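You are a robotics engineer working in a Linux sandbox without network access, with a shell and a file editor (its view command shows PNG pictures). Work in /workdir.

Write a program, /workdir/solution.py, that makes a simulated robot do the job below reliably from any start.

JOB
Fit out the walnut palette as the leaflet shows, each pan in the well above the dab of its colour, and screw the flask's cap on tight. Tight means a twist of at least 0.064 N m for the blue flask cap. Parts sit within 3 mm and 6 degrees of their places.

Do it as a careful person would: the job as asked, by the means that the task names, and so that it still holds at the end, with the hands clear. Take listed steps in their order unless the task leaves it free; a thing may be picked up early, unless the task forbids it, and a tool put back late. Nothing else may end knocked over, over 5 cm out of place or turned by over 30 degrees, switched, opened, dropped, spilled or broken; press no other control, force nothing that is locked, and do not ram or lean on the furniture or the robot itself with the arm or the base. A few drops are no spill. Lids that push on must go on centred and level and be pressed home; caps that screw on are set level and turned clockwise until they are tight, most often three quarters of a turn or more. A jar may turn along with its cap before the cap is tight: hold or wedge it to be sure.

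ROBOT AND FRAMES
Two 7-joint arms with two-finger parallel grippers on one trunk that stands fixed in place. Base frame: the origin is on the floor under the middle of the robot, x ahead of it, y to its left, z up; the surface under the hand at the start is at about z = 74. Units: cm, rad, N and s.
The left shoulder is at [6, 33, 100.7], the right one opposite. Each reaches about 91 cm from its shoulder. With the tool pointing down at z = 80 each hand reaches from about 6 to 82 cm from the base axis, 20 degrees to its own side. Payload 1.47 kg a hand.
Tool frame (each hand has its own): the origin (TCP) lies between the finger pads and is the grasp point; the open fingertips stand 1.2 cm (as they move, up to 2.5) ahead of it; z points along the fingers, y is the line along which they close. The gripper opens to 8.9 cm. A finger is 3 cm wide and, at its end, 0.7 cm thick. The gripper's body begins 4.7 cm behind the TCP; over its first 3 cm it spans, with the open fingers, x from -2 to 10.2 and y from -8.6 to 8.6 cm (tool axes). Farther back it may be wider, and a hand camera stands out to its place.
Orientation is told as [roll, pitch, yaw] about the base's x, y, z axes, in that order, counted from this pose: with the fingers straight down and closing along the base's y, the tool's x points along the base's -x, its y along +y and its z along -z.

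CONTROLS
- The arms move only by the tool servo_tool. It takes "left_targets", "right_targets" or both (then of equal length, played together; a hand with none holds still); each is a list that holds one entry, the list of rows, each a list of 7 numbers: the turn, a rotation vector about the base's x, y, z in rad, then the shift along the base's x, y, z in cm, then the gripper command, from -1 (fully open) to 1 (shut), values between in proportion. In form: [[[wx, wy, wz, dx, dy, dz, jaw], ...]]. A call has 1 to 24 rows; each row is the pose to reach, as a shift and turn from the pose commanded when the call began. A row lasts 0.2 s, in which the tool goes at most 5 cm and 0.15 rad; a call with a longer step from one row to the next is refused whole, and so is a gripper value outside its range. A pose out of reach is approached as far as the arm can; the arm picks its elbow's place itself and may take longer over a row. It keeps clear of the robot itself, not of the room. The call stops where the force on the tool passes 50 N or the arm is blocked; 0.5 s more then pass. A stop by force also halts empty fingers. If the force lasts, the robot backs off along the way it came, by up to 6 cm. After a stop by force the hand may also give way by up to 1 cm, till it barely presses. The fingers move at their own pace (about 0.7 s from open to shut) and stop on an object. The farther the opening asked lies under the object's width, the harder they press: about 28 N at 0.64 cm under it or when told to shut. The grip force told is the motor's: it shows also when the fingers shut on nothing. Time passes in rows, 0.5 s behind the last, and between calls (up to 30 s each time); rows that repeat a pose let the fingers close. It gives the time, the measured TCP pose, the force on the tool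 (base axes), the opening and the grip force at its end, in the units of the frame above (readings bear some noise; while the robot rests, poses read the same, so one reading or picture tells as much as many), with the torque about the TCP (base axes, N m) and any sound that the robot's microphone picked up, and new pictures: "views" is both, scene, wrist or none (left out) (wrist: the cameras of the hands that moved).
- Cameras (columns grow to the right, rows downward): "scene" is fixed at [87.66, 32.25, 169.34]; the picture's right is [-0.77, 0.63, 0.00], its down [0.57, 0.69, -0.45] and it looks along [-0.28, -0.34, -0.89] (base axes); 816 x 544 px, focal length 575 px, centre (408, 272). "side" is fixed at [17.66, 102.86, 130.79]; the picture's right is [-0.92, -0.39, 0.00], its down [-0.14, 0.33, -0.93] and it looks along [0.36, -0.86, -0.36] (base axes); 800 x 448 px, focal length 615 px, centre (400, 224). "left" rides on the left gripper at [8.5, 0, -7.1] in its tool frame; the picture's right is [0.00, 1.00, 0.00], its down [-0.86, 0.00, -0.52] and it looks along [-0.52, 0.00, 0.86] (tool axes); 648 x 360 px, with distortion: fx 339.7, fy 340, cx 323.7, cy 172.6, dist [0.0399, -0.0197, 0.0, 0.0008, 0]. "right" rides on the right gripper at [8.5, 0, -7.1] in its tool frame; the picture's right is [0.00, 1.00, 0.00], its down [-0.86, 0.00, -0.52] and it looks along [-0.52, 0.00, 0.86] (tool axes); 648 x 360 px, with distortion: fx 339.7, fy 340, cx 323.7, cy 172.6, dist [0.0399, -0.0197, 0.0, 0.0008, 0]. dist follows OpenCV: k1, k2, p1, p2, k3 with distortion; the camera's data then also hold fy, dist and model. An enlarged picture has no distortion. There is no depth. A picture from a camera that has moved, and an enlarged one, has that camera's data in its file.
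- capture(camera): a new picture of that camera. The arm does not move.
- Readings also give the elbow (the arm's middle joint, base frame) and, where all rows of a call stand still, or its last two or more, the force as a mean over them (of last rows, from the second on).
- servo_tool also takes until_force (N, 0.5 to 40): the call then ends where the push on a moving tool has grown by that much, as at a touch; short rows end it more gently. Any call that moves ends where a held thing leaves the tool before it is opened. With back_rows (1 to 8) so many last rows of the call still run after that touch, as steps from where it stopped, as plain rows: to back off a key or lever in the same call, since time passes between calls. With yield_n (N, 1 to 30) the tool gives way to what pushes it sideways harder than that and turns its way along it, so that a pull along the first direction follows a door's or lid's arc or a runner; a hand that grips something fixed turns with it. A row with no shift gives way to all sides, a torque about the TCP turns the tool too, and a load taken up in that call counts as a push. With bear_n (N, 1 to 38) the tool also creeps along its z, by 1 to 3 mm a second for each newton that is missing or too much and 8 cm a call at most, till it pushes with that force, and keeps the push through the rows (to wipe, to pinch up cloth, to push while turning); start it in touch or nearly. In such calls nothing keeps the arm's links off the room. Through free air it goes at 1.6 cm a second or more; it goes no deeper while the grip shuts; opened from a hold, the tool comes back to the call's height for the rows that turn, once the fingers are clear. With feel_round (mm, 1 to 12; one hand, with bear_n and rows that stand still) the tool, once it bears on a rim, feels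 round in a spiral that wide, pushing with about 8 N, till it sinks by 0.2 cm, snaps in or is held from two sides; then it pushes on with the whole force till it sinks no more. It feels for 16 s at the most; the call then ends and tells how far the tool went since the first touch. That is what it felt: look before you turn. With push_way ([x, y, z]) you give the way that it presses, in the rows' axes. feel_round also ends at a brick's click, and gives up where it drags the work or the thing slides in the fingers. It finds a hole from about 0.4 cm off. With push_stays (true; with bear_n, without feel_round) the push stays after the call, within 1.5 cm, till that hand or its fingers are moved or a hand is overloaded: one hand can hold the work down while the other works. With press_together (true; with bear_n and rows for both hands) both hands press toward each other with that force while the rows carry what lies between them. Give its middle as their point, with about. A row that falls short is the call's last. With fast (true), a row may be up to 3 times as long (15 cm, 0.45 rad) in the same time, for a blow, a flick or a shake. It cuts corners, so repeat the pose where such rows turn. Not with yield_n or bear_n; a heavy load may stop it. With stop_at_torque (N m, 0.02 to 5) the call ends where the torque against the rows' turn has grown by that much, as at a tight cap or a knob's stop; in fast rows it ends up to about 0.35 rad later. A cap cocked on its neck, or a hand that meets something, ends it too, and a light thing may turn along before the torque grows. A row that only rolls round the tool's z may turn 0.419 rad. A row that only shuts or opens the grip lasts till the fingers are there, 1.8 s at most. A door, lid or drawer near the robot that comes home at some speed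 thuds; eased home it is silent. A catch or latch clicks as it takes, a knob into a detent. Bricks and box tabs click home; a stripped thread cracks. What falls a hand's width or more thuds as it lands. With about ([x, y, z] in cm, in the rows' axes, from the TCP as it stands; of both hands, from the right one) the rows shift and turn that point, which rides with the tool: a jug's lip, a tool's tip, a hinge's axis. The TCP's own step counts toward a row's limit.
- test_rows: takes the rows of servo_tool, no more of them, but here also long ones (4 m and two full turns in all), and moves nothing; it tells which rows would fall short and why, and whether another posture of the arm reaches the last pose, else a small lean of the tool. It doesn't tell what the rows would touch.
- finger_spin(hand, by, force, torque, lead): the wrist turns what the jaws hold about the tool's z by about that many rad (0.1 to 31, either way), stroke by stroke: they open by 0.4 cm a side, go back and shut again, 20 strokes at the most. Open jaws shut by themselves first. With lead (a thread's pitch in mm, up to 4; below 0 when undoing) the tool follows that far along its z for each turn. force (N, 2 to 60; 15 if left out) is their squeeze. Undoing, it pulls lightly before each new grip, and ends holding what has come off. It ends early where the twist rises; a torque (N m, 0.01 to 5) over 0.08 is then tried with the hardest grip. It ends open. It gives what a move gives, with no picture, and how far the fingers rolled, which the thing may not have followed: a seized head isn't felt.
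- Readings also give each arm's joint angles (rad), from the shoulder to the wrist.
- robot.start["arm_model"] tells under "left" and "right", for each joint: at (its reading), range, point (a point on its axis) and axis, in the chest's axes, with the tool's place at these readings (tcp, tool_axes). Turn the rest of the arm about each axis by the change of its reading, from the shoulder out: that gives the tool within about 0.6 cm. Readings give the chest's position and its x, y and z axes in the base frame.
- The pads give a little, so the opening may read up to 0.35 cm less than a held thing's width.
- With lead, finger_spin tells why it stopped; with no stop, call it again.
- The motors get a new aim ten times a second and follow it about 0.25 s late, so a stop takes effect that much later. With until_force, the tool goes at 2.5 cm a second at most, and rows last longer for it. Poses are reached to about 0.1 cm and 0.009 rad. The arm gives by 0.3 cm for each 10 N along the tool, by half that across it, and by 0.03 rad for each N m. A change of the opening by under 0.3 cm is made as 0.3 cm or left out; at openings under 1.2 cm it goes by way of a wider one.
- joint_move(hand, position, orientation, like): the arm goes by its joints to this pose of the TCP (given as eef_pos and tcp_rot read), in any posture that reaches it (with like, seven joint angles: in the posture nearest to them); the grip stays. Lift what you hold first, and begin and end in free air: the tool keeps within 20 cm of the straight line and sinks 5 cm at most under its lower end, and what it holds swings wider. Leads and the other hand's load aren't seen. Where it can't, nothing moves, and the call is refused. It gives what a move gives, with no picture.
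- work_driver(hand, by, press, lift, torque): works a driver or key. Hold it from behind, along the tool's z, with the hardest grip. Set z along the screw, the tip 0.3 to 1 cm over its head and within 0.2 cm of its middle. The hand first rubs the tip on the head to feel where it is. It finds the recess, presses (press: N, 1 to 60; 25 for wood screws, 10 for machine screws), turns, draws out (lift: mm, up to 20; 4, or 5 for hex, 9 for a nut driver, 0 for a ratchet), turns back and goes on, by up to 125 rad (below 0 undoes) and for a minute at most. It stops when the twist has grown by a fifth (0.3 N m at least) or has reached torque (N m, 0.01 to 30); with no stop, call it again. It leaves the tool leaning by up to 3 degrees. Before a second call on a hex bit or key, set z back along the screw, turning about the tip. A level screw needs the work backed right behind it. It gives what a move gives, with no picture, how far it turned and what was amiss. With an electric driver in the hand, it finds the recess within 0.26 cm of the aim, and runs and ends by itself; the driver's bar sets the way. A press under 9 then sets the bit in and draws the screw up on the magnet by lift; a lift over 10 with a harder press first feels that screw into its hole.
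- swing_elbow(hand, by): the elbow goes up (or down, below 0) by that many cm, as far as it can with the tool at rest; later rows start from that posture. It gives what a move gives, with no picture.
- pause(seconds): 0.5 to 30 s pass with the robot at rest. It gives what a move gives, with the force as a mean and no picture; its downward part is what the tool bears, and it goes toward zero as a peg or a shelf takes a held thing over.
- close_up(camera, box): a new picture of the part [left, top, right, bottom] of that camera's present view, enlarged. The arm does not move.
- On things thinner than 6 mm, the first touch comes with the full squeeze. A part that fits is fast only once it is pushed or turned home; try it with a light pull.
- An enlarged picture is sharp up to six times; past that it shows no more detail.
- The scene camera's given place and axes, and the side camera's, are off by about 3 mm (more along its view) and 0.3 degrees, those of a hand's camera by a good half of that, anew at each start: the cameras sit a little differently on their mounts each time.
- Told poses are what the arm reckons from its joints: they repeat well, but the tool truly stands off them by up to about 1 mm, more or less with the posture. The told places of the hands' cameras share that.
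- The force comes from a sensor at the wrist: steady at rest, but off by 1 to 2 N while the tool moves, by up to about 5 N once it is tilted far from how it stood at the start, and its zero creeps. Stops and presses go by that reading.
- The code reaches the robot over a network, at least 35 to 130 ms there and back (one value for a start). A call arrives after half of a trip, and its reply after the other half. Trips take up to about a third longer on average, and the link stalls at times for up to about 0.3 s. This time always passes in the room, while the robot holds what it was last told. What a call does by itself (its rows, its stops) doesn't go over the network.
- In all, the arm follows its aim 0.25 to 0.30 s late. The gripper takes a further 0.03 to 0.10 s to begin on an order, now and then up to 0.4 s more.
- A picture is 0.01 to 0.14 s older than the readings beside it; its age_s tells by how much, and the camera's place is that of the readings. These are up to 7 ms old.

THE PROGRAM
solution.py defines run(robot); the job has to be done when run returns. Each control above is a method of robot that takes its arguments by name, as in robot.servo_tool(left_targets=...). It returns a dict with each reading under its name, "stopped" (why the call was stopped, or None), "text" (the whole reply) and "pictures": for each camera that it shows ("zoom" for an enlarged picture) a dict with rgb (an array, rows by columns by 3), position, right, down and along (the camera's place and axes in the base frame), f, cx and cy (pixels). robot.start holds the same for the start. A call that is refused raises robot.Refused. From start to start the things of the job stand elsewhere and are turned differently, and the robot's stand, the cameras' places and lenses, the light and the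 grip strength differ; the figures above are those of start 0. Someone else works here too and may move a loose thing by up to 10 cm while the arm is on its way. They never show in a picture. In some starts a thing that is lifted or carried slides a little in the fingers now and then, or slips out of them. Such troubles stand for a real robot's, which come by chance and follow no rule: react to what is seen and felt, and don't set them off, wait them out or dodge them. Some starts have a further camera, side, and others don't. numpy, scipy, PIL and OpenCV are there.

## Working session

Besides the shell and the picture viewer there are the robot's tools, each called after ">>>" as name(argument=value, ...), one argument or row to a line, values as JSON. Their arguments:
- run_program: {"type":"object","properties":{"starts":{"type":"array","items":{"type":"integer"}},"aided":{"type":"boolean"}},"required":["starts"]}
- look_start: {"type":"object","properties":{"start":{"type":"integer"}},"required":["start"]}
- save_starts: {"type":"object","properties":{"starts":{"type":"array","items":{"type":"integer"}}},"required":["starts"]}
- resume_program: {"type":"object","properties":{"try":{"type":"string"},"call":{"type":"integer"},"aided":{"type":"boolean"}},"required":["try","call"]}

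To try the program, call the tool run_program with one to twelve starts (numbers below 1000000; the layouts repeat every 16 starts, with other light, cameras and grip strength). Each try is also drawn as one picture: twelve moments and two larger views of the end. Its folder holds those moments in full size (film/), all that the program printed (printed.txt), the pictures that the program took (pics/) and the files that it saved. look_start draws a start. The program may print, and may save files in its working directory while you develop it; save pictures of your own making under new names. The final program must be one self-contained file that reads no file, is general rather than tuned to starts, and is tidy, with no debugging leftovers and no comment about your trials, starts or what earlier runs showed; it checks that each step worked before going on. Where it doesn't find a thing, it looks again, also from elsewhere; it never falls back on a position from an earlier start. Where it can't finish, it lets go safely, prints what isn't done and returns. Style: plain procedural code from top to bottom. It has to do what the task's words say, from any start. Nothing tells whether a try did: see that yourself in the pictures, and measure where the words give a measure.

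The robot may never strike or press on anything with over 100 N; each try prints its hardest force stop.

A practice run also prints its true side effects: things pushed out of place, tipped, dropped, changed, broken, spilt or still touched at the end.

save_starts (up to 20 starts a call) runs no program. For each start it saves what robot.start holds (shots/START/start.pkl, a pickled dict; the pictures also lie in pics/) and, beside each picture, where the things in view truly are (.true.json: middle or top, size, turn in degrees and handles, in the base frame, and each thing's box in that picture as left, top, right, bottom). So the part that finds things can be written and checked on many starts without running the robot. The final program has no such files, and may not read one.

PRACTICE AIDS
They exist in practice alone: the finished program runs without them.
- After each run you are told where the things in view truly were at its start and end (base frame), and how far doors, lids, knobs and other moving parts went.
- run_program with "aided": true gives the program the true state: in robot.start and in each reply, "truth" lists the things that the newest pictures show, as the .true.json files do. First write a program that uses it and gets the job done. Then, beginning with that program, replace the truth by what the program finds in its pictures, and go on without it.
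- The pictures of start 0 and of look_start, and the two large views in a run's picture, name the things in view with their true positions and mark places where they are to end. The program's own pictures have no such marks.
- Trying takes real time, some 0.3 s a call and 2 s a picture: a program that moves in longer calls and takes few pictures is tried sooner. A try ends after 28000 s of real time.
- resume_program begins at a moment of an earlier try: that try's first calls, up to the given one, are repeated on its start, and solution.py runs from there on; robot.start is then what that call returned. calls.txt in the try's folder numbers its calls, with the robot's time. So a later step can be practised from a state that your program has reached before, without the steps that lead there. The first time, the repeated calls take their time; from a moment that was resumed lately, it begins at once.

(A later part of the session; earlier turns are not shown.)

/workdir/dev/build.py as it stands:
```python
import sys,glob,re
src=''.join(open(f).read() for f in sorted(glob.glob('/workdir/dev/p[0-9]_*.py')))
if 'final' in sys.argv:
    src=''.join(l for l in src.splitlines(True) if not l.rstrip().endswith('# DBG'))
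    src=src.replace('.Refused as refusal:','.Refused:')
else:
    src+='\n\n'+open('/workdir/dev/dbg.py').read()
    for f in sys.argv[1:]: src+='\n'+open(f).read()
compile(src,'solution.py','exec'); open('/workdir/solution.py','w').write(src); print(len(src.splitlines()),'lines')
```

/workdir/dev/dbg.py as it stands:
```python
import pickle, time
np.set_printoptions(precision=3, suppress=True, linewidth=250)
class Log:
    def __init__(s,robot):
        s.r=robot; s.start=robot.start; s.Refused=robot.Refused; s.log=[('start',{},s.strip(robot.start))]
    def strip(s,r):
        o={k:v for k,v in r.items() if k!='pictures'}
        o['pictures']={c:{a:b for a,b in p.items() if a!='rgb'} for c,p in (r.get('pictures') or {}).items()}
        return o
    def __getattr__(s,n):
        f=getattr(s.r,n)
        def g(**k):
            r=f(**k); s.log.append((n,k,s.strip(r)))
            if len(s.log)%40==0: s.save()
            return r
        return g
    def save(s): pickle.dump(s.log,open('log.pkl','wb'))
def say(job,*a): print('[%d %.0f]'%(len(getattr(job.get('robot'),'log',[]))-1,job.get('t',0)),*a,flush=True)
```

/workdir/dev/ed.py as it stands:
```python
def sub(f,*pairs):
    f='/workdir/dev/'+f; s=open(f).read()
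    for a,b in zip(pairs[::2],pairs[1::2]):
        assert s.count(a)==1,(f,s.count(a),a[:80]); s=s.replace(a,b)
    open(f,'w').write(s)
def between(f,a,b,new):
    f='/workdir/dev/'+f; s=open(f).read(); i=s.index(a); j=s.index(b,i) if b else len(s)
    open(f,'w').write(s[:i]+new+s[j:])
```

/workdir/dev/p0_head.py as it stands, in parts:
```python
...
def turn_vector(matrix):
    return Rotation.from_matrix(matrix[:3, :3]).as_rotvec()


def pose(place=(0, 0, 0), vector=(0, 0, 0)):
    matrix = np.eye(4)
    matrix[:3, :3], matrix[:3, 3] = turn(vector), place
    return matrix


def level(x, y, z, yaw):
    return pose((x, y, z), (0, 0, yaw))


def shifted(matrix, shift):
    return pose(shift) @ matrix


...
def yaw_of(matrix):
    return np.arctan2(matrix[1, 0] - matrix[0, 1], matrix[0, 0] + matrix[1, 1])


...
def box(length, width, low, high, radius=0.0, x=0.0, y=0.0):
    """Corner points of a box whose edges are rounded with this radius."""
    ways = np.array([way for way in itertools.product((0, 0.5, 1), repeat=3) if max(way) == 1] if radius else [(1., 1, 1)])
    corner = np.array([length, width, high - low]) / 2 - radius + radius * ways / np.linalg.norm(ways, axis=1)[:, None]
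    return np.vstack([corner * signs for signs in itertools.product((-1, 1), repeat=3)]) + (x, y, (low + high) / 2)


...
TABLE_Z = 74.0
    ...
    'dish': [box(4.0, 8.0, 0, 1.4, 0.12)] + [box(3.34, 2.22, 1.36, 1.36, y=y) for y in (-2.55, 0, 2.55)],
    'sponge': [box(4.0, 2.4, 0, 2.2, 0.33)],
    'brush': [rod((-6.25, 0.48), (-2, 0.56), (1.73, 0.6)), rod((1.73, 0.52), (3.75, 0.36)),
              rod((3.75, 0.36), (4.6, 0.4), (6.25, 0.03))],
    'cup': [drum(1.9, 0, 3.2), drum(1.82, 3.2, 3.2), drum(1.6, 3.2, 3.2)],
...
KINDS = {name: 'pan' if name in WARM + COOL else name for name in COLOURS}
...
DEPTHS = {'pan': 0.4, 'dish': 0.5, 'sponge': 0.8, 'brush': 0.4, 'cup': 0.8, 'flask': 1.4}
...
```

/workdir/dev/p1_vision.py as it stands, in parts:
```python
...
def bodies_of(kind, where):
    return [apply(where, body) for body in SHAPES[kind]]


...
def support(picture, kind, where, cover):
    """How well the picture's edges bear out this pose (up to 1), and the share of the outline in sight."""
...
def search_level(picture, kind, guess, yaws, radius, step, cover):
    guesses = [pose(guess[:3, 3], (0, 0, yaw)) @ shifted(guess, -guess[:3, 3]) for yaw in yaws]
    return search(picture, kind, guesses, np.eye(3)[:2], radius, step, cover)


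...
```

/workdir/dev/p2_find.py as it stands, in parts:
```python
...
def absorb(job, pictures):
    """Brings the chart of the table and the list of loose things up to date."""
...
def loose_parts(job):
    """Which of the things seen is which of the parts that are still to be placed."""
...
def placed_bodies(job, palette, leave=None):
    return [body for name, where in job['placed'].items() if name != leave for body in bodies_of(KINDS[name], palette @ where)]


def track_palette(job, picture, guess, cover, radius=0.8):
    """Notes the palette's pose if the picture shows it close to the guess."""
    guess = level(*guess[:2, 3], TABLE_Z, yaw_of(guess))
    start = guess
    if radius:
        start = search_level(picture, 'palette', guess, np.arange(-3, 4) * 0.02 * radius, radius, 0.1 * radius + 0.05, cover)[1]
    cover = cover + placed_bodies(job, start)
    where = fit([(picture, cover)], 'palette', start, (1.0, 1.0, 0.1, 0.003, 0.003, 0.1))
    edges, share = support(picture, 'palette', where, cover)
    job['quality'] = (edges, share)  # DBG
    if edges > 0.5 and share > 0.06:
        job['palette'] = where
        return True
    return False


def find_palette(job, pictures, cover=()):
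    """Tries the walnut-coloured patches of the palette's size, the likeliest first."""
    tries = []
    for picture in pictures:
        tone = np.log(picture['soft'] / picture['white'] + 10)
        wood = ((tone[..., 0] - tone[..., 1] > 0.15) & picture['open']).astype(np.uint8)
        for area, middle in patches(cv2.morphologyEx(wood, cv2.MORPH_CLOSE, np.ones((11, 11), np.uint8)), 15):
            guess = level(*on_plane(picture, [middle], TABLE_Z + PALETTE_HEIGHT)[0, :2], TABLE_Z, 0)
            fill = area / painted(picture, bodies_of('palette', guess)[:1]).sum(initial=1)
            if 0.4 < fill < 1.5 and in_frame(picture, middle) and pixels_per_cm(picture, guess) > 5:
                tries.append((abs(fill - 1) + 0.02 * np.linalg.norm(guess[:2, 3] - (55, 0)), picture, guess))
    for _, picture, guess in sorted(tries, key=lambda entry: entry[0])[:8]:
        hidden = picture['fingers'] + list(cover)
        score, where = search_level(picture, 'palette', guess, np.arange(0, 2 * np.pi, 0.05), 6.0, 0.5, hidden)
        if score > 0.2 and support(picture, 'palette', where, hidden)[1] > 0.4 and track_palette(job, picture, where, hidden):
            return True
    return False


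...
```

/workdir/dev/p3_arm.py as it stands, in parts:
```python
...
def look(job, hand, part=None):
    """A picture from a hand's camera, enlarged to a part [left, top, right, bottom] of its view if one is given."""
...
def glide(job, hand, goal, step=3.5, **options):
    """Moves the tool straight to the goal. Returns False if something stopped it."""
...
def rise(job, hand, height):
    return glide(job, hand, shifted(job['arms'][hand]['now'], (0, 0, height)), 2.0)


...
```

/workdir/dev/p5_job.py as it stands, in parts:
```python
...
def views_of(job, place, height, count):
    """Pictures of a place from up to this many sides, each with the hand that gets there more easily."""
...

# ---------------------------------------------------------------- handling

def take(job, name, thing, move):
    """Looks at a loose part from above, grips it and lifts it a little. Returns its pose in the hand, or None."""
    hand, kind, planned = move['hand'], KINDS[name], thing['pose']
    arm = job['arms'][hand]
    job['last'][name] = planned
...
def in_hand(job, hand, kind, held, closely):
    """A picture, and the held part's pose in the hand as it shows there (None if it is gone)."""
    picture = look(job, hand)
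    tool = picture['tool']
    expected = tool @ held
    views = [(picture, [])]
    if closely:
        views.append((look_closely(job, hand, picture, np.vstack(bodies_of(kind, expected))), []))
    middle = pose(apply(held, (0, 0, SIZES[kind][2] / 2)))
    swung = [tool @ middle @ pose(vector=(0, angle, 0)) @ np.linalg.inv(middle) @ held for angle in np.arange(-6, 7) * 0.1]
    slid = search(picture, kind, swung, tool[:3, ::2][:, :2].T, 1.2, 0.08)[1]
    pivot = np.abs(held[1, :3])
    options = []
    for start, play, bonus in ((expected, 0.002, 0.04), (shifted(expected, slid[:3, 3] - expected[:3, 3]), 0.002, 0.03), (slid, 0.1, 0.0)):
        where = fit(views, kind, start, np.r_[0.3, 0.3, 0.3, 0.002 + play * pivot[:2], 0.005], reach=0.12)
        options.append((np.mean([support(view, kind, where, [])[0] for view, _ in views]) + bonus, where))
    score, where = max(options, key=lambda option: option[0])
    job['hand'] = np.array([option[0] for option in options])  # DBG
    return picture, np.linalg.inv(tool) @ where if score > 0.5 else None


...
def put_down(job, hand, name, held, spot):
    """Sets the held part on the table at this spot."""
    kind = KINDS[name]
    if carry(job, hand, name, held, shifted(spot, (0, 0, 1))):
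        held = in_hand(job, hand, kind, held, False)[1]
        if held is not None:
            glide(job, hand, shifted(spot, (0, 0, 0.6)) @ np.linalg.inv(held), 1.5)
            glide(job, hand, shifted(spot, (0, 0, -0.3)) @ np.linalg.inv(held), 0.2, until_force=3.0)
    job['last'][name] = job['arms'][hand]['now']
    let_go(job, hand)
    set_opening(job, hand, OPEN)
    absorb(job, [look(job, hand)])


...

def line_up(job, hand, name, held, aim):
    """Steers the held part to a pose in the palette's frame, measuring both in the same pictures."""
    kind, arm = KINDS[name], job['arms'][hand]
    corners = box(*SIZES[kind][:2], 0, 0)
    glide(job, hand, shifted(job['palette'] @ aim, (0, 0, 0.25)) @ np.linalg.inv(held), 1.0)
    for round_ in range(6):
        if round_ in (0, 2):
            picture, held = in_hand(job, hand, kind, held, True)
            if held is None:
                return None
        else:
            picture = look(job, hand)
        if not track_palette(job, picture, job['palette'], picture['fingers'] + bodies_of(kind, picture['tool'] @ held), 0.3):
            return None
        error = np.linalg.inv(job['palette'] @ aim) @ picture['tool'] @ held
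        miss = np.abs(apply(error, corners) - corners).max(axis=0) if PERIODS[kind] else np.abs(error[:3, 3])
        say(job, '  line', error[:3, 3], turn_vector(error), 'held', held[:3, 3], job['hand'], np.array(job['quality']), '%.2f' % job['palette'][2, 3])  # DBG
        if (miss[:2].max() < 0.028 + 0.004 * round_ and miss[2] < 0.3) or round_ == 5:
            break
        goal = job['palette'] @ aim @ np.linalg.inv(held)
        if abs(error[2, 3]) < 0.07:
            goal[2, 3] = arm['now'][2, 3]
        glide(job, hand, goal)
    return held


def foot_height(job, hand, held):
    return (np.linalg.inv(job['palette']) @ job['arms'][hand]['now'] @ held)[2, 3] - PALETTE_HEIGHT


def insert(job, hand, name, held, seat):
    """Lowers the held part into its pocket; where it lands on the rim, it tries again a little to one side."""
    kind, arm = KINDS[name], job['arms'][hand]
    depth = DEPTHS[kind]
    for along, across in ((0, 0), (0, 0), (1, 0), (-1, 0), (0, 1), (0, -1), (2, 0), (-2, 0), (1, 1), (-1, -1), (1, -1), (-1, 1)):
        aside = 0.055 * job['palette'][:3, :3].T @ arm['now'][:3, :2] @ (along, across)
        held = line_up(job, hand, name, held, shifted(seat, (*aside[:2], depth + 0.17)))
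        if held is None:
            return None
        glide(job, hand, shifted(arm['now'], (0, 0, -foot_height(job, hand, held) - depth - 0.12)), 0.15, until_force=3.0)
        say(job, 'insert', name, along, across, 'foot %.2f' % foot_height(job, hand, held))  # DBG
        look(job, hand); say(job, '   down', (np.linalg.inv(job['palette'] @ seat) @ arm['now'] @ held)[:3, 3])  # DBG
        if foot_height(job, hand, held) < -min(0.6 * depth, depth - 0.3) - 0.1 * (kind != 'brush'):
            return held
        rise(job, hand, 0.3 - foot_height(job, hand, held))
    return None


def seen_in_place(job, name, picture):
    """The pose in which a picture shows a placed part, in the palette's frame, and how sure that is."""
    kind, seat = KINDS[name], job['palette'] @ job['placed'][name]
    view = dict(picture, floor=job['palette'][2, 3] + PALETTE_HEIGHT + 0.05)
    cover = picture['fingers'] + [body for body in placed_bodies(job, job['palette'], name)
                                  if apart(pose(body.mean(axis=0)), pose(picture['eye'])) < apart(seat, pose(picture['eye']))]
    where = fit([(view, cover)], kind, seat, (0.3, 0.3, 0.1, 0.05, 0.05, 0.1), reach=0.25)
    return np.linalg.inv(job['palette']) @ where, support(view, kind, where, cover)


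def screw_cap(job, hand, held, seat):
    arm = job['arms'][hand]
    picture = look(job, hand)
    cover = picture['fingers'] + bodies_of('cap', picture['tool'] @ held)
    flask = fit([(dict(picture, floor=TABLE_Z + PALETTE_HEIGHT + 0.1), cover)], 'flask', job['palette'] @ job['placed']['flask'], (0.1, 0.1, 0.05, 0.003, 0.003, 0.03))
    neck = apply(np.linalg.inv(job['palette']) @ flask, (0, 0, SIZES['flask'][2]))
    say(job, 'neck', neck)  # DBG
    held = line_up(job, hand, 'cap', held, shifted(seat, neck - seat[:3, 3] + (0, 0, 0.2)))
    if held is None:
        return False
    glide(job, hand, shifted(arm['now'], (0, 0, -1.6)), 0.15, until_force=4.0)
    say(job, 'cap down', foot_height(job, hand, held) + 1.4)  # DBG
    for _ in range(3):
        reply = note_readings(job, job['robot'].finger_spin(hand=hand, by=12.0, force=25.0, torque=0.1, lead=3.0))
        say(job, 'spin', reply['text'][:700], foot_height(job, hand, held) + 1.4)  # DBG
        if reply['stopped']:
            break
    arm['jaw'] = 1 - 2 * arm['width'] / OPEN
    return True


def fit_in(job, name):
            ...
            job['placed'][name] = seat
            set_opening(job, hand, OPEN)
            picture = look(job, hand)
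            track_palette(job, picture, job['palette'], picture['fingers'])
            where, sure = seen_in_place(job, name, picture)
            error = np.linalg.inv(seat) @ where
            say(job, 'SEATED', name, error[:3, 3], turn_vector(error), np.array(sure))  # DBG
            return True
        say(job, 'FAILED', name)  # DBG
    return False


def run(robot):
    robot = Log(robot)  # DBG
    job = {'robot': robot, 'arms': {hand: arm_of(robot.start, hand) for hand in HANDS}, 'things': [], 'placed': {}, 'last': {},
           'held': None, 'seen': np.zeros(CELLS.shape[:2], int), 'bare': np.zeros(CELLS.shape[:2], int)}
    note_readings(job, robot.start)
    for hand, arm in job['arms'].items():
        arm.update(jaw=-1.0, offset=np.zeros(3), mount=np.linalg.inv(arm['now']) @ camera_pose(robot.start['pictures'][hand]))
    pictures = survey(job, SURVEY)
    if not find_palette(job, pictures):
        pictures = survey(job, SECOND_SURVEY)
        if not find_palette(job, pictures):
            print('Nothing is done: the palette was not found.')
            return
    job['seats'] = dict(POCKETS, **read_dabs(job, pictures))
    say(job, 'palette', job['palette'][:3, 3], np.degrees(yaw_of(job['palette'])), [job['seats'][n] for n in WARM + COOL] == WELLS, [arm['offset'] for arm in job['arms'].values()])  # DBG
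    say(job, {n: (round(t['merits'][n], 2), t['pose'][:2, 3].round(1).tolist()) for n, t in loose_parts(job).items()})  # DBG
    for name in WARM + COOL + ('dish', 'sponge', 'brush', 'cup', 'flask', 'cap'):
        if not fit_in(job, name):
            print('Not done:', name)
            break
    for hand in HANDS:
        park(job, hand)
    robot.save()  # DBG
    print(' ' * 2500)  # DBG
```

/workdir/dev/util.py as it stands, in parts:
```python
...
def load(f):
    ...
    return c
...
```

View /workdir/tmp/o.png

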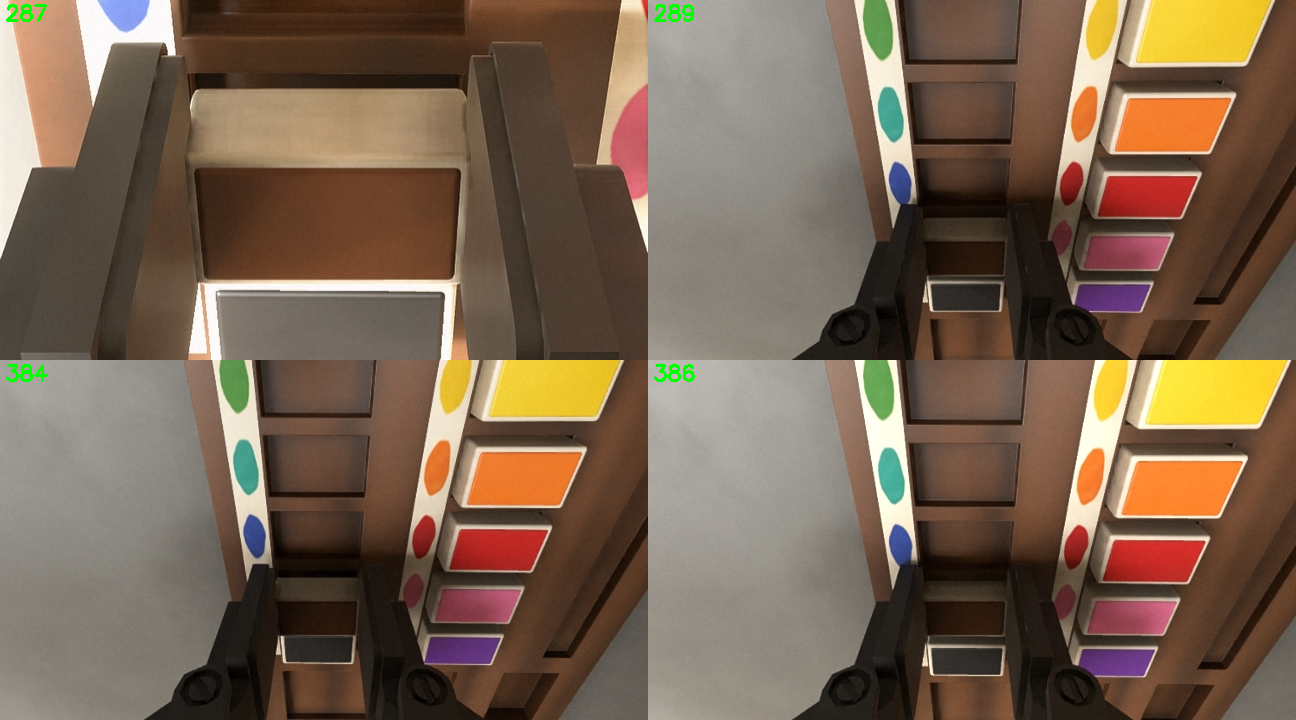

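```bash
cd /workdir && python3 - <<'E'
exec(open('/workdir/dev/ed.py').read())
sub('p0_head.py',"""    'sponge': [box(4.0, 2.4, 0, 2.2, 0.33)],
""","""    'sponge': [box(4.0, 2.4, 0, 2.2, 0.33)],
    'squeezed sponge': [box(4.0, 2.05, 0, 2.2, 0.33)],
""")
between('p2_find.py',"def track_palette","def find_palette",'''def track_palette(job, picture, guess, cover, radius=0.8):
    """Notes the palette's pose if the picture shows it close to the guess."""
    guess = level(*guess[:2, 3], TABLE_Z, yaw_of(guess))
    cover = cover + placed_bodies(job, guess)
    found = search_level(picture, 'palette', guess, np.arange(-4, 5) * 0.015 * radius, radius, 0.1 * radius + 0.04, cover)[1]
    fits = [fit([(picture, cover)], 'palette', start, (1.0, 1.0, 0.1, 0.003, 0.003, 0.1)) for start in (guess, found)]
    (edges, share), where = max(((support(picture, 'palette', where, cover), where) for where in fits), key=lambda entry: entry[0])
    job['quality'] = (edges, share)  # DBG
    if edges > 0.5 and share > 0.06:
        job['palette'] = where
        return True
    return False


''')
sub('p5_job.py',"""    picture = look(job, hand)
    tool = picture['tool']
    expected""","""    picture, kind = look(job, hand), 'squeezed sponge' if kind == 'sponge' else kind
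    tool = picture['tool']
    expected""")
between('p5_job.py',"def line_up","def foot_height",'''def line_up(job, hand, name, held, aim):
    """Steers the held part to a pose in the palette's frame, measuring both in the same pictures."""
    kind, arm = KINDS[name], job['arms'][hand]
    glide(job, hand, shifted(job['palette'] @ aim, (0, 0, 0.1)) @ np.linalg.inv(held), 1.0)
    for turn_number in range(6):
        picture, held = in_hand(job, hand, kind, held, True)
        if held is None or not track_palette(job, picture, job['palette'], picture['fingers'] + bodies_of(kind, picture['tool'] @ held), 0.3):
            return None
        error = np.linalg.inv(picture['tool'] @ held) @ job['palette'] @ aim
        say(job, '  line', error[:3, 3], turn_vector(error), 'held', held[:3, 3], job['hand'], np.array(job['quality']), '%.2f' % job['palette'][2, 3])  # DBG
        close = np.abs(np.r_[error[:2, 3], 0.5 * error[2, 3], 6 * turn_vector(error)]).max() < 0.11
        share = 0.5 if close else 1.0
        glide(job, hand, picture['tool'] @ held @ pose(share * error[:3, 3], share * turn_vector(error)) @ np.linalg.inv(held))
        if close:
            break
    return held


''')
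between('p5_job.py',"def insert","def seen_in_place",'''def insert(job, hand, name, held, seat):
    """Lowers the held part into its pocket; where it lands on the rim, it tries again a little to one side."""
    kind, arm = KINDS[name], job['arms'][hand]
    depth = DEPTHS[kind]
    for nudge in NUDGES:
        bias = arm['bias'] + np.multiply(nudge, (0.06, 0.05))
        aside = job['palette'][:2, :2].T @ arm['now'][:2, :2] @ bias
        held = line_up(job, hand, name, held, shifted(seat, (*aside, depth + 0.2)))
        if held is None:
            return None
        glide(job, hand, shifted(arm['now'], (0, 0, -foot_height(job, hand, held) - depth - 0.12)), 0.15, until_force=3.0)
        say(job, 'insert', name, nudge, bias, 'foot %.2f' % foot_height(job, hand, held))  # DBG
        if foot_height(job, hand, held) < -min(0.6 * depth, depth - 0.3) - 0.17 * (kind != 'brush'):
            arm['bias'] = np.clip((arm['bias'] + bias) / 2, -0.1, 0.1)
            return held
        rise(job, hand, 0.3 - foot_height(job, hand, held))
    return None


''')
sub('p5_job.py',"# ---------------------------------------------------------------- handling\n","""# ---------------------------------------------------------------- handling

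# Steps along and across the tool in which a pocket is searched for.
NUDGES = ((0, 0), (-1, 0), (1, 0), (0, 0), (0, -1), (0, 1), (-2, 0), (2, 0), (-1, -1), (1, 1), (-1, 1), (1, -1), (-3, 0), (3, 0), (0, -2), (0, 2))

""","arm.update(jaw=-1.0,","arm.update(jaw=-1.0, bias=np.array([-0.03, 0.0]),",
"""        held = in_hand(job, hand, kind, held, False)[1]
        if held is not None:
            glide(job, hand, shifted(spot, (0, 0, 0.6)) @ np.linalg.inv(held), 1.5)
            glide(job, hand, shifted(spot, (0, 0, -0.3)) @ np.linalg.inv(held), 0.2, until_force=3.0)
""","""        glide(job, hand, shifted(spot, (0, 0, 1)) @ np.linalg.inv(held), 1.5)
        glide(job, hand, shifted(spot, (0, 0, -0.3)) @ np.linalg.inv(held), 0.2, until_force=3.0)
""","""        say(job, 'FAILED', name)  # DBG
""","""        say(job, 'FAILED', name)  # DBG
        for picture in views_of(job, job['last'][name], 18, 4):  # DBG
            absorb(job, [picture]); say(job, 'VIEW', name, name in loose_parts(job))  # DBG
        if name not in loose_parts(job): return False  # DBG
""","""            print('Not done:', name)
            break
""","""            print('Not done:', name)
""","reply['text'][:700]","reply['text'][-150:].replace(chr(10), ' | ')")
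E
python3 dev/build.py; python3 - <<'E'
import pickle
L=pickle.load(open('/workdir/runs/010_start4/log.pkl','rb'))
for i in range(435,450): r=L[i][2]; print(i,L[i][0],r.get('right_width'),r.get('right_finger_force'),r.get('right_contact_force'))
E
```

```text
1172 lines
435 servo_tool 3.87 0.1 [-0.4, 0.1, -0.2]
436 servo_tool 2.03 3.2 [-0.3, 0.0, 0.0]
437 servo_tool 2.03 3.2 [-0.5, -0.3, -0.3]
438 servo_tool 2.03 3.0 [0.0, 0.0, -0.3]
439 servo_tool 2.03 3.2 [0.1, 0.2, -0.7]
440 capture None None None
441 servo_tool 2.03 3.4 [-0.1, 0.1, -0.2]
442 capture None None None
443 close_up None None None
444 servo_tool 2.03 3.3 [0.0, 0.0, -0.3]
445 capture None None None
446 servo_tool 2.03 2.7 [-0.3, -0.1, -0.5]
447 capture None None None
448 servo_tool 3.2 0.0 [-0.4, 0.1, -0.6]
449 servo_tool 3.2 0.1 [-0.4, -0.2, -0.7]
```

>>> run_program(
  starts=[0,2,3,5,6,7,8,9,10,11],
  aided=true,
)

```text
start 0: the program ran to its end; ended at 755 s after 504 calls; force stops 0; side effects: none; picture: runs/012_start0/film.png
truly, at the start (base frame, cm): walnut palette middle [61.3, -14.7, 75.0], turned -90.0 degrees; yellow whole pan middle [56.8, 5.1, 74.6], turned -3.0 degrees; orange whole pan middle [42.4, 16.8, 74.6], turned -61.0 degrees; red whole pan middle [59.3, 19.5, 74.6], turned -145.0 degrees; pink whole pan middle [62.0, 4.8, 74.6], turned 75.0 degrees; purple whole pan middle [68.3, 7.6, 74.6], turned 143.0 degrees; green whole pan middle [51.0, 9.9, 74.6], turned 39.0 degrees; teal whole pan middle [71.2, 13.3, 74.6], turned 145.0 degrees; blue whole pan middle [40.2, 9.2, 74.6], turned 87.0 degrees; brown whole pan middle [76.1, 0.9, 74.6], turned -40.0 degrees; black whole pan middle [76.6, 27.5, 74.6], turned -137.0 degrees; china mixing dish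 middle [45.6, -28.6, 74.7], turned 156.0 degrees; blotting sponge middle [74.5, -19.2, 75.1], turned 107.0 degrees; steel water cup middle [60.4, -55.5, 75.6], turned 144.0 degrees; water flask middle [43.8, -7.4, 77.2], turned 46.0 degrees; travel brush middle [63.5, -39.6, 74.6], turned 43.0 degrees
truly, at the end (base frame, cm): walnut palette middle [61.2, -14.7, 75.0], turned -91.0 degrees; yellow whole pan middle [62.6, -4.5, 76.2], turned -91.0 degrees; orange whole pan middle [62.6, -7.0, 76.2], turned -91.0 degrees; red whole pan middle [62.6, -9.5, 76.2], turned -90.0 degrees; pink whole pan middle [62.5, -12.0, 76.2], turned 90.0 degrees; purple whole pan middle [62.5, -14.5, 76.2], turned 89.0 degrees; green whole pan middle [56.8, -4.4, 76.2], turned 89.0 degrees; teal whole pan middle [56.8, -6.9, 76.2], turned 89.0 degrees; blue whole pan middle [56.7, -9.4, 76.2], turned 89.0 degrees; brown whole pan middle [56.8, -11.9, 76.2], turned -91.0 degrees; black whole pan middle [56.7, -14.5, 76.2], turned 90.0 degrees; china mixing dish middle [59.1, -19.0, 76.3], turned 89.0 degrees; blotting sponge middle [66.4, -19.0, 76.3], turned 89.0 degrees; steel water cup middle [57.6, -24.4, 76.8], turned 142.0 degrees; water flask middle [64.8, -24.5, 77.8], turned 90.0 degrees; travel brush middle [67.3, -9.5, 76.2], turned -90.0 degrees

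start 2: the program ran to its end; ended at 804 s after 655 calls; force stops 0; side effects: none; picture: runs/012_start2/film.png
truly, at the start (base frame, cm): walnut palette middle [62.5, -6.6, 75.0], turned -93.0 degrees; yellow whole pan middle [46.0, 18.6, 74.6], turned 129.0 degrees; orange whole pan middle [48.8, 4.7, 74.6], turned 43.0 degrees; red whole pan middle [61.1, 14.8, 74.6], turned -158.0 degrees; pink whole pan middle [82.2, 9.2, 74.6], turned 84.0 degrees; purple whole pan middle [54.0, 10.7, 74.6], turned -20.0 degrees; green whole pan middle [55.6, 29.8, 74.6], turned 60.0 degrees; teal whole pan middle [54.5, 19.3, 74.6], turned -5.0 degrees; blue whole pan middle [73.2, 21.5, 74.6], turned 68.0 degrees; brown whole pan middle [63.4, 20.1, 74.6], turned -96.0 degrees; black whole pan middle [49.3, -8.2, 74.6], turned 29.0 degrees; china mixing dish middle [35.0, -22.8, 74.7], turned -44.0 degrees; blotting sponge middle [74.0, -26.4, 75.1], turned -144.0 degrees; steel water cup middle [61.0, -44.8, 75.6], turned -72.0 degrees; water flask middle [62.2, -34.6, 77.2], turned -118.0 degrees; travel brush middle [61.0, -24.2, 74.6], turned 13.0 degrees
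truly, at the end (base frame, cm): walnut palette middle [62.4, -6.6, 75.0], turned -93.0 degrees; yellow whole pan middle [64.3, 3.5, 76.2], turned 87.0 degrees; orange whole pan middle [64.2, 1.0, 76.2], turned 87.0 degrees; red whole pan middle [64.0, -1.5, 76.2], turned -93.0 degrees; pink whole pan middle [63.8, -4.0, 76.2], turned 87.0 degrees; purple whole pan middle [63.8, -6.5, 76.2], turned -93.0 degrees; green whole pan middle [58.5, 3.8, 76.2], turned 87.0 degrees; teal whole pan middle [58.4, 1.3, 76.2], turned -94.0 degrees; blue whole pan middle [58.3, -1.2, 76.2], turned 87.0 degrees; brown whole pan middle [58.1, -3.7, 76.2], turned -93.0 degrees; black whole pan middle [58.0, -6.2, 76.2], turned 87.0 degrees; china mixing dish middle [60.1, -10.8, 76.3], turned -93.0 degrees; blotting sponge middle [67.4, -11.2, 76.3], turned -93.0 degrees; steel water cup middle [58.4, -16.2, 76.8], turned -26.0 degrees; water flask middle [65.6, -16.6, 77.8], turned -93.0 degrees; travel brush middle [68.7, -1.4, 76.2], turned -92.0 degrees

start 3: the program ran to its end; ended at 730 s after 523 calls; force stops 0; side effects: none; picture: runs/012_start3/film.png
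truly, at the start (base frame, cm): walnut palette middle [65.3, 5.2, 75.0], turned -91.0 degrees; yellow whole pan middle [79.2, 10.6, 74.6], turned 59.0 degrees; orange whole pan middle [79.6, 40.1, 74.6], turned 160.0 degrees; red whole pan middle [49.6, 27.2, 74.6], turned -106.0 degrees; pink whole pan middle [68.0, 29.2, 74.6], turned 153.0 degrees; purple whole pan middle [54.5, 32.2, 74.6], turned 172.0 degrees; green whole pan middle [75.8, 32.9, 74.6], turned -60.0 degrees; teal whole pan middle [77.5, 27.6, 74.6], turned 44.0 degrees; blue whole pan middle [61.8, 40.2, 74.6], turned 116.0 degrees; brown whole pan middle [59.4, 23.6, 74.6], turned -72.0 degrees; black whole pan middle [77.7, 21.5, 74.6], turned 148.0 degrees; china mixing dish middle [48.2, 7.0, 74.7], turned -147.0 degrees; blotting sponge middle [59.9, -25.5, 75.1], turned -113.0 degrees; steel water cup middle [43.7, -12.3, 75.6], turned -129.0 degrees; water flask middle [80.1, -26.4, 77.2], turned -56.0 degrees; travel brush middle [62.0, -15.9, 74.6], turned -38.0 degrees
truly, at the end (base frame, cm): walnut palette middle [65.2, 5.2, 75.0], turned -91.0 degrees; yellow whole pan middle [66.7, 15.4, 76.2], turned 89.0 degrees; orange whole pan middle [66.7, 12.8, 76.2], turned -91.0 degrees; red whole pan middle [66.6, 10.4, 76.2], turned -91.0 degrees; pink whole pan middle [66.6, 7.9, 76.2], turned 89.0 degrees; purple whole pan middle [66.4, 5.4, 76.2], turned 89.0 degrees; green whole pan middle [60.9, 15.5, 76.2], turned -91.0 degrees; teal whole pan middle [60.8, 13.0, 76.2], turned 89.0 degrees; blue whole pan middle [60.8, 10.5, 76.2], turned 89.0 degrees; brown whole pan middle [60.7, 8.0, 76.2], turned -91.0 degrees; black whole pan middle [60.7, 5.5, 76.2], turned 89.0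 degrees; china mixing dish middle [62.9, 1.0, 76.3], turned -91.0 degrees; blotting sponge middle [70.7, 0.7, 76.6], turned -91.0 degrees; steel water cup middle [61.4, -4.5, 76.8], turned -127.0 degrees; water flask middle [68.6, -4.7, 77.8], turned -90.0 degrees; travel brush middle [71.3, 10.4, 76.2], turned -91.0 degrees

start 5: the program ran to its end; ended at 801 s after 689 calls; force stops 0; side effects: none; picture: runs/012_start5/film.png
truly, at the start (base frame, cm): walnut palette middle [45.4, 5.8, 75.0], turned 37.0 degrees; yellow whole pan middle [61.8, 25.4, 74.6], turned -177.0 degrees; orange whole pan middle [58.7, 36.2, 74.6], turned 4.0 degrees; red whole pan middle [60.2, 43.9, 74.6], turned -32.0 degrees; pink whole pan middle [56.9, 28.0, 74.6], turned 74.0 degrees; purple whole pan middle [70.2, 17.0, 74.6], turned 27.0 degrees; green whole pan middle [71.4, 8.1, 74.6], turned 86.0 degrees; teal whole pan middle [76.1, 37.5, 74.6], turned -149.0 degrees; blue whole pan middle [39.5, 26.1, 74.6], turned 114.0 degrees; brown whole pan middle [70.8, 36.4, 74.6], turned 160.0 degrees; black whole pan middle [44.7, 23.4, 74.6], turned 144.0 degrees; china mixing dish middle [44.4, -23.1, 74.7], turned -48.0 degrees; blotting sponge middle [55.2, -27.6, 75.1], turned -101.0 degrees; steel water cup middle [66.5, -5.8, 75.6], turned -166.0 degrees; water flask middle [61.8, -32.7, 77.2], turned 80.0 degrees; travel brush middle [76.4, -27.7, 74.6], turned -65.0 degrees
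truly, at the end (base frame, cm): walnut palette middle [45.4, 5.8, 75.0], turned 37.0 degrees; yellow whole pan middle [36.5, 0.7, 76.2], turned -143.0 degrees; orange whole pan middle [38.5, 2.2, 76.2], turned 37.0 degrees; red whole pan middle [40.5, 3.7, 76.2], turned -143.0 degrees; pink whole pan middle [42.5, 5.3, 76.2], turned 37.0 degrees; purple whole pan middle [44.4, 6.7, 76.2], turned 37.0 degrees; green whole pan middle [40.0, -3.9, 76.2], turned 37.0 degrees; teal whole pan middle [41.9, -2.4, 76.2], turned -143.0 degrees; blue whole pan middle [43.9, -0.9, 76.2], turned 37.0 degrees; brown whole pan middle [45.9, 0.6, 76.2], turned 37.0 degrees; black whole pan middle [48.0, 2.1, 76.2], turned 37.0 degrees; china mixing dish middle [50.1, 6.7, 76.3], turned 37.0 degrees; blotting sponge middle [45.6, 12.8, 76.4], turned -143.0 degrees; steel water cup middle [55.4, 9.0, 76.8], turned -129.0 degrees; water flask middle [51.0, 14.7, 77.8], turned 37.0 degrees; travel brush middle [37.6, 7.5, 76.2], turned 37.0 degrees

start 6: the program ran to its end; ended at 1029 s after 828 calls; force stops 0; side effects: none; picture: runs/012_start6/film.png
truly, at the start (base frame, cm): walnut palette middle [57.8, -4.0, 75.0], turned -97.0 degrees; yellow whole pan middle [39.0, 24.5, 74.6], turned -32.0 degrees; orange whole pan middle [42.4, 1.7, 74.6], turned 40.0 degrees; red whole pan middle [58.3, 24.4, 74.6], turned 160.0 degrees; pink whole pan middle [52.3, 28.7, 74.6], turned -6.0 degrees; purple whole pan middle [71.1, 7.4, 74.6], turned -13.0 degrees; green whole pan middle [41.0, 10.4, 74.6], turned 33.0 degrees; teal whole pan middle [65.2, 14.6, 74.6], turned -75.0 degrees; blue whole pan middle [57.2, 13.1, 74.6], turned -137.0 degrees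; brown whole pan middle [66.6, 19.0, 74.6], turned -111.0 degrees; black whole pan middle [39.9, -9.8, 74.6], turned 57.0 degrees; china mixing dish middle [39.2, -18.7, 74.7], turned -65.0 degrees; blotting sponge middle [63.1, -21.5, 75.1], turned 162.0 degrees; steel water cup middle [50.2, -22.6, 75.6], turned -6.0 degrees; water flask middle [52.3, -47.8, 77.2], turned -150.0 degrees; travel brush middle [71.9, -21.2, 74.6], turned -69.0 degrees
truly, at the end (base frame, cm): walnut palette middle [57.6, -4.1, 75.0], turned -98.0 degrees; yellow whole pan middle [60.3, 5.7, 76.2], turned -98.0 degrees; orange whole pan middle [60.0, 3.3, 76.2], turned 82.0 degrees; red whole pan middle [59.6, 0.8, 76.2], turned 82.0 degrees; pink whole pan middle [59.2, -1.7, 76.2], turned -98.0 degrees; purple whole pan middle [58.8, -4.1, 76.2], turned -98.0 degrees; green whole pan middle [54.6, 6.6, 76.2], turned 82.0 degrees; teal whole pan middle [54.2, 4.1, 76.2], turned -99.0 degrees; blue whole pan middle [53.9, 1.7, 76.2], turned -98.0 degrees; brown whole pan middle [53.5, -0.8, 76.2], turned -99.0 degrees; black whole pan middle [53.1, -3.3, 76.2], turned 81.0 degrees; china mixing dish middle [54.9, -8.1, 76.3], turned -98.0 degrees; blotting sponge middle [62.2, -9.2, 76.3], turned -98.0 degrees; steel water cup middle [52.7, -13.4, 76.8], turned -19.0 degrees; water flask middle [59.8, -14.4, 77.8], turned -98.0 degrees; travel brush middle [64.2, 0.0, 76.2], turned -98.0 degrees

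start 7: the program ran to its end; ended at 840 s after 571 calls; force stops 0; side effects: none; picture: runs/012_start7/film.png
truly, at the start (base frame, cm): walnut palette middle [55.5, 2.9, 75.0], turned -92.0 degrees; yellow whole pan middle [57.0, 31.7, 74.6], turned 47.0 degrees; orange whole pan middle [67.1, 21.1, 74.6], turned 64.0 degrees; red whole pan middle [64.7, 28.2, 74.6], turned -123.0 degrees; pink whole pan middle [73.3, 30.9, 74.6], turned 98.0 degrees; purple whole pan middle [32.1, 44.2, 74.6], turned 132.0 degrees; green whole pan middle [59.1, 23.8, 74.6], turned 132.0 degrees; teal whole pan middle [32.4, 16.5, 74.6], turned -71.0 degrees; blue whole pan middle [42.3, 26.4, 74.6], turned -59.0 degrees; brown whole pan middle [40.0, 10.3, 74.6], turned -8.0 degrees; black whole pan middle [49.2, 43.3, 74.6], turned 47.0 degrees; china mixing dish middle [39.4, -28.2, 74.7], turned -141.0 degrees; blotting sponge middle [45.9, -16.9, 75.1], turned 165.0 degrees; steel water cup middle [68.8, 8.1, 75.6], turned 33.0 degrees; water flask middle [69.4, -4.7, 77.2], turned 60.0 degrees; travel brush middle [67.4, -18.7, 74.6], turned 83.0 degrees
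truly, at the end (base frame, cm): walnut palette middle [55.5, 2.9, 75.0], turned -92.0 degrees; yellow whole pan middle [57.2, 13.0, 76.2], turned 88.0 degrees; orange whole pan middle [57.1, 10.5, 76.2], turned 88.0 degrees; red whole pan middle [57.0, 8.0, 76.2], turned -92.0 degrees; pink whole pan middle [56.9, 5.6, 76.2], turned 89.0 degrees; purple whole pan middle [56.9, 3.0, 76.2], turned 88.0 degrees; green whole pan middle [51.4, 13.2, 76.2], turned 88.0 degrees; teal whole pan middle [51.3, 10.7, 76.2], turned -92.0 degrees; blue whole pan middle [51.2, 8.2, 76.2], turned -92.0 degrees; brown whole pan middle [51.2, 5.7, 76.2], turned -92.0 degrees; black whole pan middle [51.1, 3.3, 76.2], turned 88.0 degrees; china mixing dish middle [53.3, -1.3, 76.3], turned -92.0 degrees; blotting sponge middle [60.7, -1.6, 76.3], turned -91.0 degrees; steel water cup middle [51.7, -6.8, 76.8], turned 29.0 degrees; water flask middle [58.9, -7.0, 77.8], turned -92.0 degrees; travel brush middle [61.7, 7.8, 76.2], turned -92.0 degrees

start 8: the program ran to its end; ended at 925 s after 676 calls; force stops 0; side effects: none; picture: runs/012_start8/film.png
truly, at the start (base frame, cm): walnut palette middle [54.6, -11.1, 75.0], turned -89.0 degrees; yellow whole pan middle [52.3, 17.7, 74.6], turned -41.0 degrees; orange whole pan middle [63.0, 9.8, 74.6], turned 85.0 degrees; red whole pan middle [74.9, 21.7, 74.6], turned 132.0 degrees; pink whole pan middle [38.5, -5.2, 74.6], turned 24.0 degrees; purple whole pan middle [66.0, 23.3, 74.6], turned -142.0 degrees; green whole pan middle [39.8, -12.5, 74.6], turned -45.0 degrees; teal whole pan middle [55.6, 11.0, 74.6], turned -88.0 degrees; blue whole pan middle [30.0, 19.7, 74.6], turned 118.0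 degrees; brown whole pan middle [48.4, 9.4, 74.6], turned -45.0 degrees; black whole pan middle [59.0, 17.6, 74.6], turned 72.0 degrees; china mixing dish middle [41.8, -41.8, 74.7], turned 41.0 degrees; blotting sponge middle [48.6, -32.7, 75.1], turned -94.0 degrees; steel water cup middle [71.4, -40.3, 75.6], turned -146.0 degrees; water flask middle [69.3, -28.1, 77.2], turned 36.0 degrees; travel brush middle [70.5, -9.3, 74.6], turned 119.0 degrees
truly, at the end (base frame, cm): walnut palette middle [54.6, -11.1, 75.0], turned -89.0 degrees; yellow whole pan middle [55.8, -0.9, 76.2], turned -89.0 degrees; orange whole pan middle [55.7, -3.4, 76.2], turned 91.0 degrees; red whole pan middle [55.8, -5.8, 76.2], turned 91.0 degrees; pink whole pan middle [55.9, -8.3, 76.2], turned 91.0 degrees; purple whole pan middle [55.9, -10.9, 76.2], turned 91.0 degrees; green whole pan middle [49.9, -0.9, 76.2], turned -89.0 degrees; teal whole pan middle [50.0, -3.4, 76.2], turned -89.0 degrees; blue whole pan middle [50.0, -5.9, 76.2], turned 91.0 degrees; brown whole pan middle [50.0, -8.4, 76.2], turned -90.0 degrees; black whole pan middle [50.0, -10.9, 76.2], turned 91.0 degrees; china mixing dish middle [52.4, -15.4, 76.5], turned 91.0 degrees; blotting sponge middle [59.9, -15.3, 76.3], turned -89.0 degrees; steel water cup middle [51.3, -20.9, 76.8], turned -144.0 degrees; water flask middle [58.4, -20.8, 77.8], turned 91.0 degrees; travel brush middle [60.5, -5.9, 76.2], turned -89.0 degrees

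start 9: the program ran to its end; ended at 694 s after 495 calls; force stops 0; side effects: none; picture: runs/012_start9/film.png
truly, at the start (base frame, cm): walnut palette middle [56.0, -6.7, 75.0], turned -89.0 degrees; yellow whole pan middle [69.2, 6.1, 74.6], turned -18.0 degrees; orange whole pan middle [57.8, 10.8, 74.6], turned 46.0 degrees; red whole pan middle [57.9, 22.2, 74.6], turned 40.0 degrees; pink whole pan middle [50.2, 34.0, 74.6], turned -150.0 degrees; purple whole pan middle [32.3, 15.5, 74.6], turned 99.0 degrees; green whole pan middle [48.4, 15.4, 74.6], turned -156.0 degrees; teal whole pan middle [42.3, 14.4, 74.6], turned 124.0 degrees; blue whole pan middle [38.4, 20.6, 74.6], turned -150.0 degrees; brown whole pan middle [35.6, -6.7, 74.6], turned -100.0 degrees; black whole pan middle [43.3, -2.2, 74.6], turned 116.0 degrees; china mixing dish middle [57.9, -30.0, 74.7], turned -162.0 degrees; blotting sponge middle [77.0, -28.0, 75.1], turned -157.0 degrees; steel water cup middle [68.6, -41.2, 75.6], turned -142.0 degrees; water flask middle [40.7, -28.3, 77.2], turned -129.0 degrees; travel brush middle [67.9, -16.9, 74.6], turned 103.0 degrees
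truly, at the end (base frame, cm): walnut palette middle [56.0, -6.8, 75.0], turned -89.0 degrees; yellow whole pan middle [57.2, 3.5, 76.2], turned -89.0 degrees; orange whole pan middle [57.2, 1.0, 76.2], turned 91.0 degrees; red whole pan middle [57.3, -1.5, 76.2], turned 91.0 degrees; pink whole pan middle [57.3, -4.0, 76.2], turned 91.0 degrees; purple whole pan middle [57.3, -6.5, 76.2], turned 91.0 degrees; green whole pan middle [51.4, 3.4, 76.2], turned -89.0 degrees; teal whole pan middle [51.4, 0.9, 76.2], turned 91.0 degrees; blue whole pan middle [51.5, -1.6, 76.2], turned -89.0 degrees; brown whole pan middle [51.5, -4.1, 76.2], turned -89.0 degrees; black whole pan middle [51.6, -6.7, 76.2], turned 91.0 degrees; china mixing dish middle [54.0, -11.1, 76.3], turned -89.0 degrees; blotting sponge middle [61.4, -11.0, 76.3], turned -89.0 degrees; steel water cup middle [52.7, -16.6, 76.8], turned -98.0 degrees; water flask middle [59.9, -16.5, 77.8], turned -89.0 degrees; travel brush middle [62.0, -1.5, 76.2], turned -89.0 degrees

start 10: the program crashed; ended at 921 s after 737 calls; force stops 0; side effects: palette lid is still touched; picture: runs/012_start10/film.png
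truly, at the start (base frame, cm): walnut palette middle [48.4, -3.7, 75.0], turned -170.0 degrees; yellow whole pan middle [56.7, 35.6, 74.6], turned -157.0 degrees; orange whole pan middle [59.7, 10.5, 74.6], turned -123.0 degrees; red whole pan middle [48.0, 38.9, 74.6], turned 116.0 degrees; pink whole pan middle [51.7, 9.5, 74.6], turned -80.0 degrees; purple whole pan middle [44.6, 9.9, 74.6], turned 155.0 degrees; green whole pan middle [44.7, 15.3, 74.6], turned -174.0 degrees; teal whole pan middle [69.4, 33.3, 74.6], turned 72.0 degrees; blue whole pan middle [32.5, 12.5, 74.6], turned 169.0 degrees; brown whole pan middle [60.2, 27.1, 74.6], turned 38.0 degrees; black whole pan middle [66.3, -0.4, 74.6], turned -72.0 degrees; china mixing dish middle [45.8, -29.2, 74.7], turned 19.0 degrees; blotting sponge middle [60.4, -32.8, 75.1], turned 75.0 degrees; steel water cup middle [52.2, -19.8, 75.6], turned 77.0 degrees; water flask middle [58.5, -23.4, 77.2], turned 11.0 degrees; travel brush middle [73.8, -27.2, 74.6], turned -61.0 degrees
truly, at the end (base frame, cm): walnut palette middle [48.4, -3.7, 75.0], turned -170.0 degrees; yellow whole pan middle [58.7, -3.2, 76.2], turned -170.0 degrees; orange whole pan middle [56.2, -3.6, 76.2], turned -170.0 degrees; red whole pan middle [53.8, -4.1, 76.2], turned 10.0 degrees; pink whole pan middle [51.3, -4.5, 76.2], turned -170.0 degrees; purple whole pan middle [48.9, -4.9, 76.2], turned -170.0 degrees; green whole pan middle [57.7, 2.5, 76.2], turned -170.0 degrees; teal whole pan middle [55.2, 2.1, 76.2], turned 10.0 degrees; blue whole pan middle [52.7, 1.7, 76.2], turned -170.0 degrees; brown whole pan middle [50.3, 1.2, 76.2], turned 10.0 degrees; black whole pan middle [47.8, 0.8, 76.2], turned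 10.0 degrees; china mixing dish middle [43.8, -2.4, 76.3], turned 10.0 degrees; blotting sponge middle [45.1, -9.7, 76.3], turned -170.0 degrees; steel water cup middle [38.1, -2.0, 76.8], turned 127.0 degrees; water flask middle [39.7, -9.5, 78.5], turned 10.0 degrees; travel brush middle [54.5, -8.6, 76.2], turned -170.0 degrees
(-1, 1) [-0.15  0.05] foot -0.06
[671 845]   line [-0.077  0.002 -0.068] [ 0.004 -0.008  0.003] held [-0.065  0.021  4.725] [0.803 0.793 0.763] [0.856 0.168] 73.95
[673 848] insert flask (1, -1) [-0.03 -0.05] foot -0.06
[677 850]   line [-0.029 -0.036 -0.06 ] [-0.001  0.001 -0.001] held [-0.114  0.023  4.727] [0.821 0.811 0.78 ] [0.859 0.205] 73.91
[679 852] insert flask (-3, 0) [-0.27  0.  ] foot 0.14
[683 854]   line [ 0.007  0.095 -0.108] [ 0.008 -0.005  0.   ] held [-0.117  0.038  4.739] [0.806 0.796 0.768] [0.852 0.162] 73.95
[685 857] insert flask (3, 0) [0.09 0.  ] foot -0.16
[689 858]   line [-0.05  -0.024 -0.009] [ 0.002  0.    -0.002] held [-0.111  0.033  4.719] [0.807 0.797 0.767] [0.869 0.167] 73.94
[691 861] insert flask (0, -2) [-0.09 -0.1 ] foot -0.11
[695 863]   line [-0.104 -0.005 -0.038] [ 0.008 -0.006 -0.001] held [-0.111  0.018  4.716] [0.827 0.818 0.787] [0.855 0.164] 73.93
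[697 866] insert flask (0, 2) [-0.09  0.1 ] foot -0.09
[700 869] FAILED flask
[706 880] VIEW flask False
[712 889] VIEW flask False
[717 895] VIEW flask False
[722 903] VIEW flask False
Not done: flask
[722 903] PLAN cap left final cost 0.38 [ 37.756 -18.353] [39.474 -8.958] lean 0.00
[728 912] hover cap left merit 0.81 moved [-0.076  0.092  0.001] [ 0.967  0.579  0.059  1.62  -0.04   0.942 -2.063]
[732 918] closed 2.48 [-0.08  -0.019 -0.019]
[733 919] carry z 86.3 gap 1.30
[736 921] over cap True [0.818 0.257] [ 0.036 -0.085  0.086] [0.866 0.861 0.825] [-0.101 -0.002  2.827] [ 0.862  0.335  0.038  1.92  -0.014  0.883 -2.061]
Traceback (most recent call last):
  File "solution.py", line 1147, in run
    if not fit_in(job, name):
           ~~~~~~^^^^^^^^^^^
  File "solution.py", line 1111, in fit_in
    done = held is not None and (screw_cap(job, hand, held, seat) if name == 'cap' else insert(job, hand, name, held, seat) is not None)
                                 ~~~~~~~~~^^^^^^^^^^^^^^^^^^^^^^^
  File "solution.py", line 1077, in screw_cap
    flask = fit([(dict(picture, floor=TABLE_Z + PALETTE_HEIGHT + 0.1), cover)], 'flask', job['palette'] @ job['placed']['flask'], (0.1, 0.1, 0.05, 0.003, 0.003, 0.03))
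                                                                                                          ~~~~~~~~~~~~~^^^^^^^^^
KeyError: 'flask'

start 11: the program ran to its end; ended at 695 s after 469 calls; force stops 0; side effects: none; picture: runs/012_start11/film.png
truly, at the start (base frame, cm): walnut palette middle [48.8, 4.6, 75.0], turned 10.0 degrees; yellow whole pan middle [57.7, 19.4, 74.6], turned 118.0 degrees; orange whole pan middle [67.5, -0.2, 74.6], turned 135.0 degrees; red whole pan middle [41.4, 27.9, 74.6], turned 95.0 degrees; pink whole pan middle [57.7, 28.1, 74.6], turned 91.0 degrees; purple whole pan middle [42.2, 42.5, 74.6], turned 40.0 degrees; green whole pan middle [69.5, 6.7, 74.6], turned -134.0 degrees; teal whole pan middle [63.1, 19.0, 74.6], turned 96.0 degrees; blue whole pan middle [38.3, 32.9, 74.6], turned 25.0 degrees; brown whole pan middle [59.5, 35.6, 74.6], turned -66.0 degrees; black whole pan middle [74.8, 10.6, 74.6], turned 153.0 degrees; china mixing dish middle [52.7, -31.0, 74.7], turned 83.0 degrees; blotting sponge middle [68.5, -25.4, 75.1], turned -57.0 degrees; steel water cup middle [70.7, -13.2, 75.6], turned -2.0 degrees; water flask middle [50.1, -12.7, 77.2], turned -28.0 degrees; travel brush middle [80.2, -25.4, 74.6], turned -48.0 degrees
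truly, at the end (base frame, cm): walnut palette middle [48.8, 4.6, 75.0], turned 11.0 degrees; yellow whole pan middle [38.5, 4.0, 76.2], turned -170.0 degrees; orange whole pan middle [40.9, 4.5, 76.2], turned -169.0 degrees; red whole pan middle [43.4, 4.9, 76.2], turned 11.0 degrees; pink whole pan middle [45.9, 5.4, 76.2], turned 10.0 degrees; purple whole pan middle [48.3, 5.9, 76.2], turned 11.0 degrees; green whole pan middle [39.5, -1.7, 76.2], turned -170.0 degrees; teal whole pan middle [42.0, -1.2, 76.2], turned 10.0 degrees; blue whole pan middle [44.4, -0.8, 76.2], turned 11.0 degrees; brown whole pan middle [46.9, -0.3, 76.2], turned -170.0 degrees; black whole pan middle [49.4, 0.1, 76.2], turned -170.0 degrees; china mixing dish middle [53.4, 3.4, 76.3], turned -169.0 degrees; blotting sponge middle [52.0, 10.6, 76.3], turned 11.0 degrees; steel water cup middle [59.1, 3.0, 76.8], turned 10.0 degrees; water flask middle [57.7, 10.1, 77.8], turned 11.0 degrees; travel brush middle [42.5, 9.6, 76.2], turned 11.0 degrees
```

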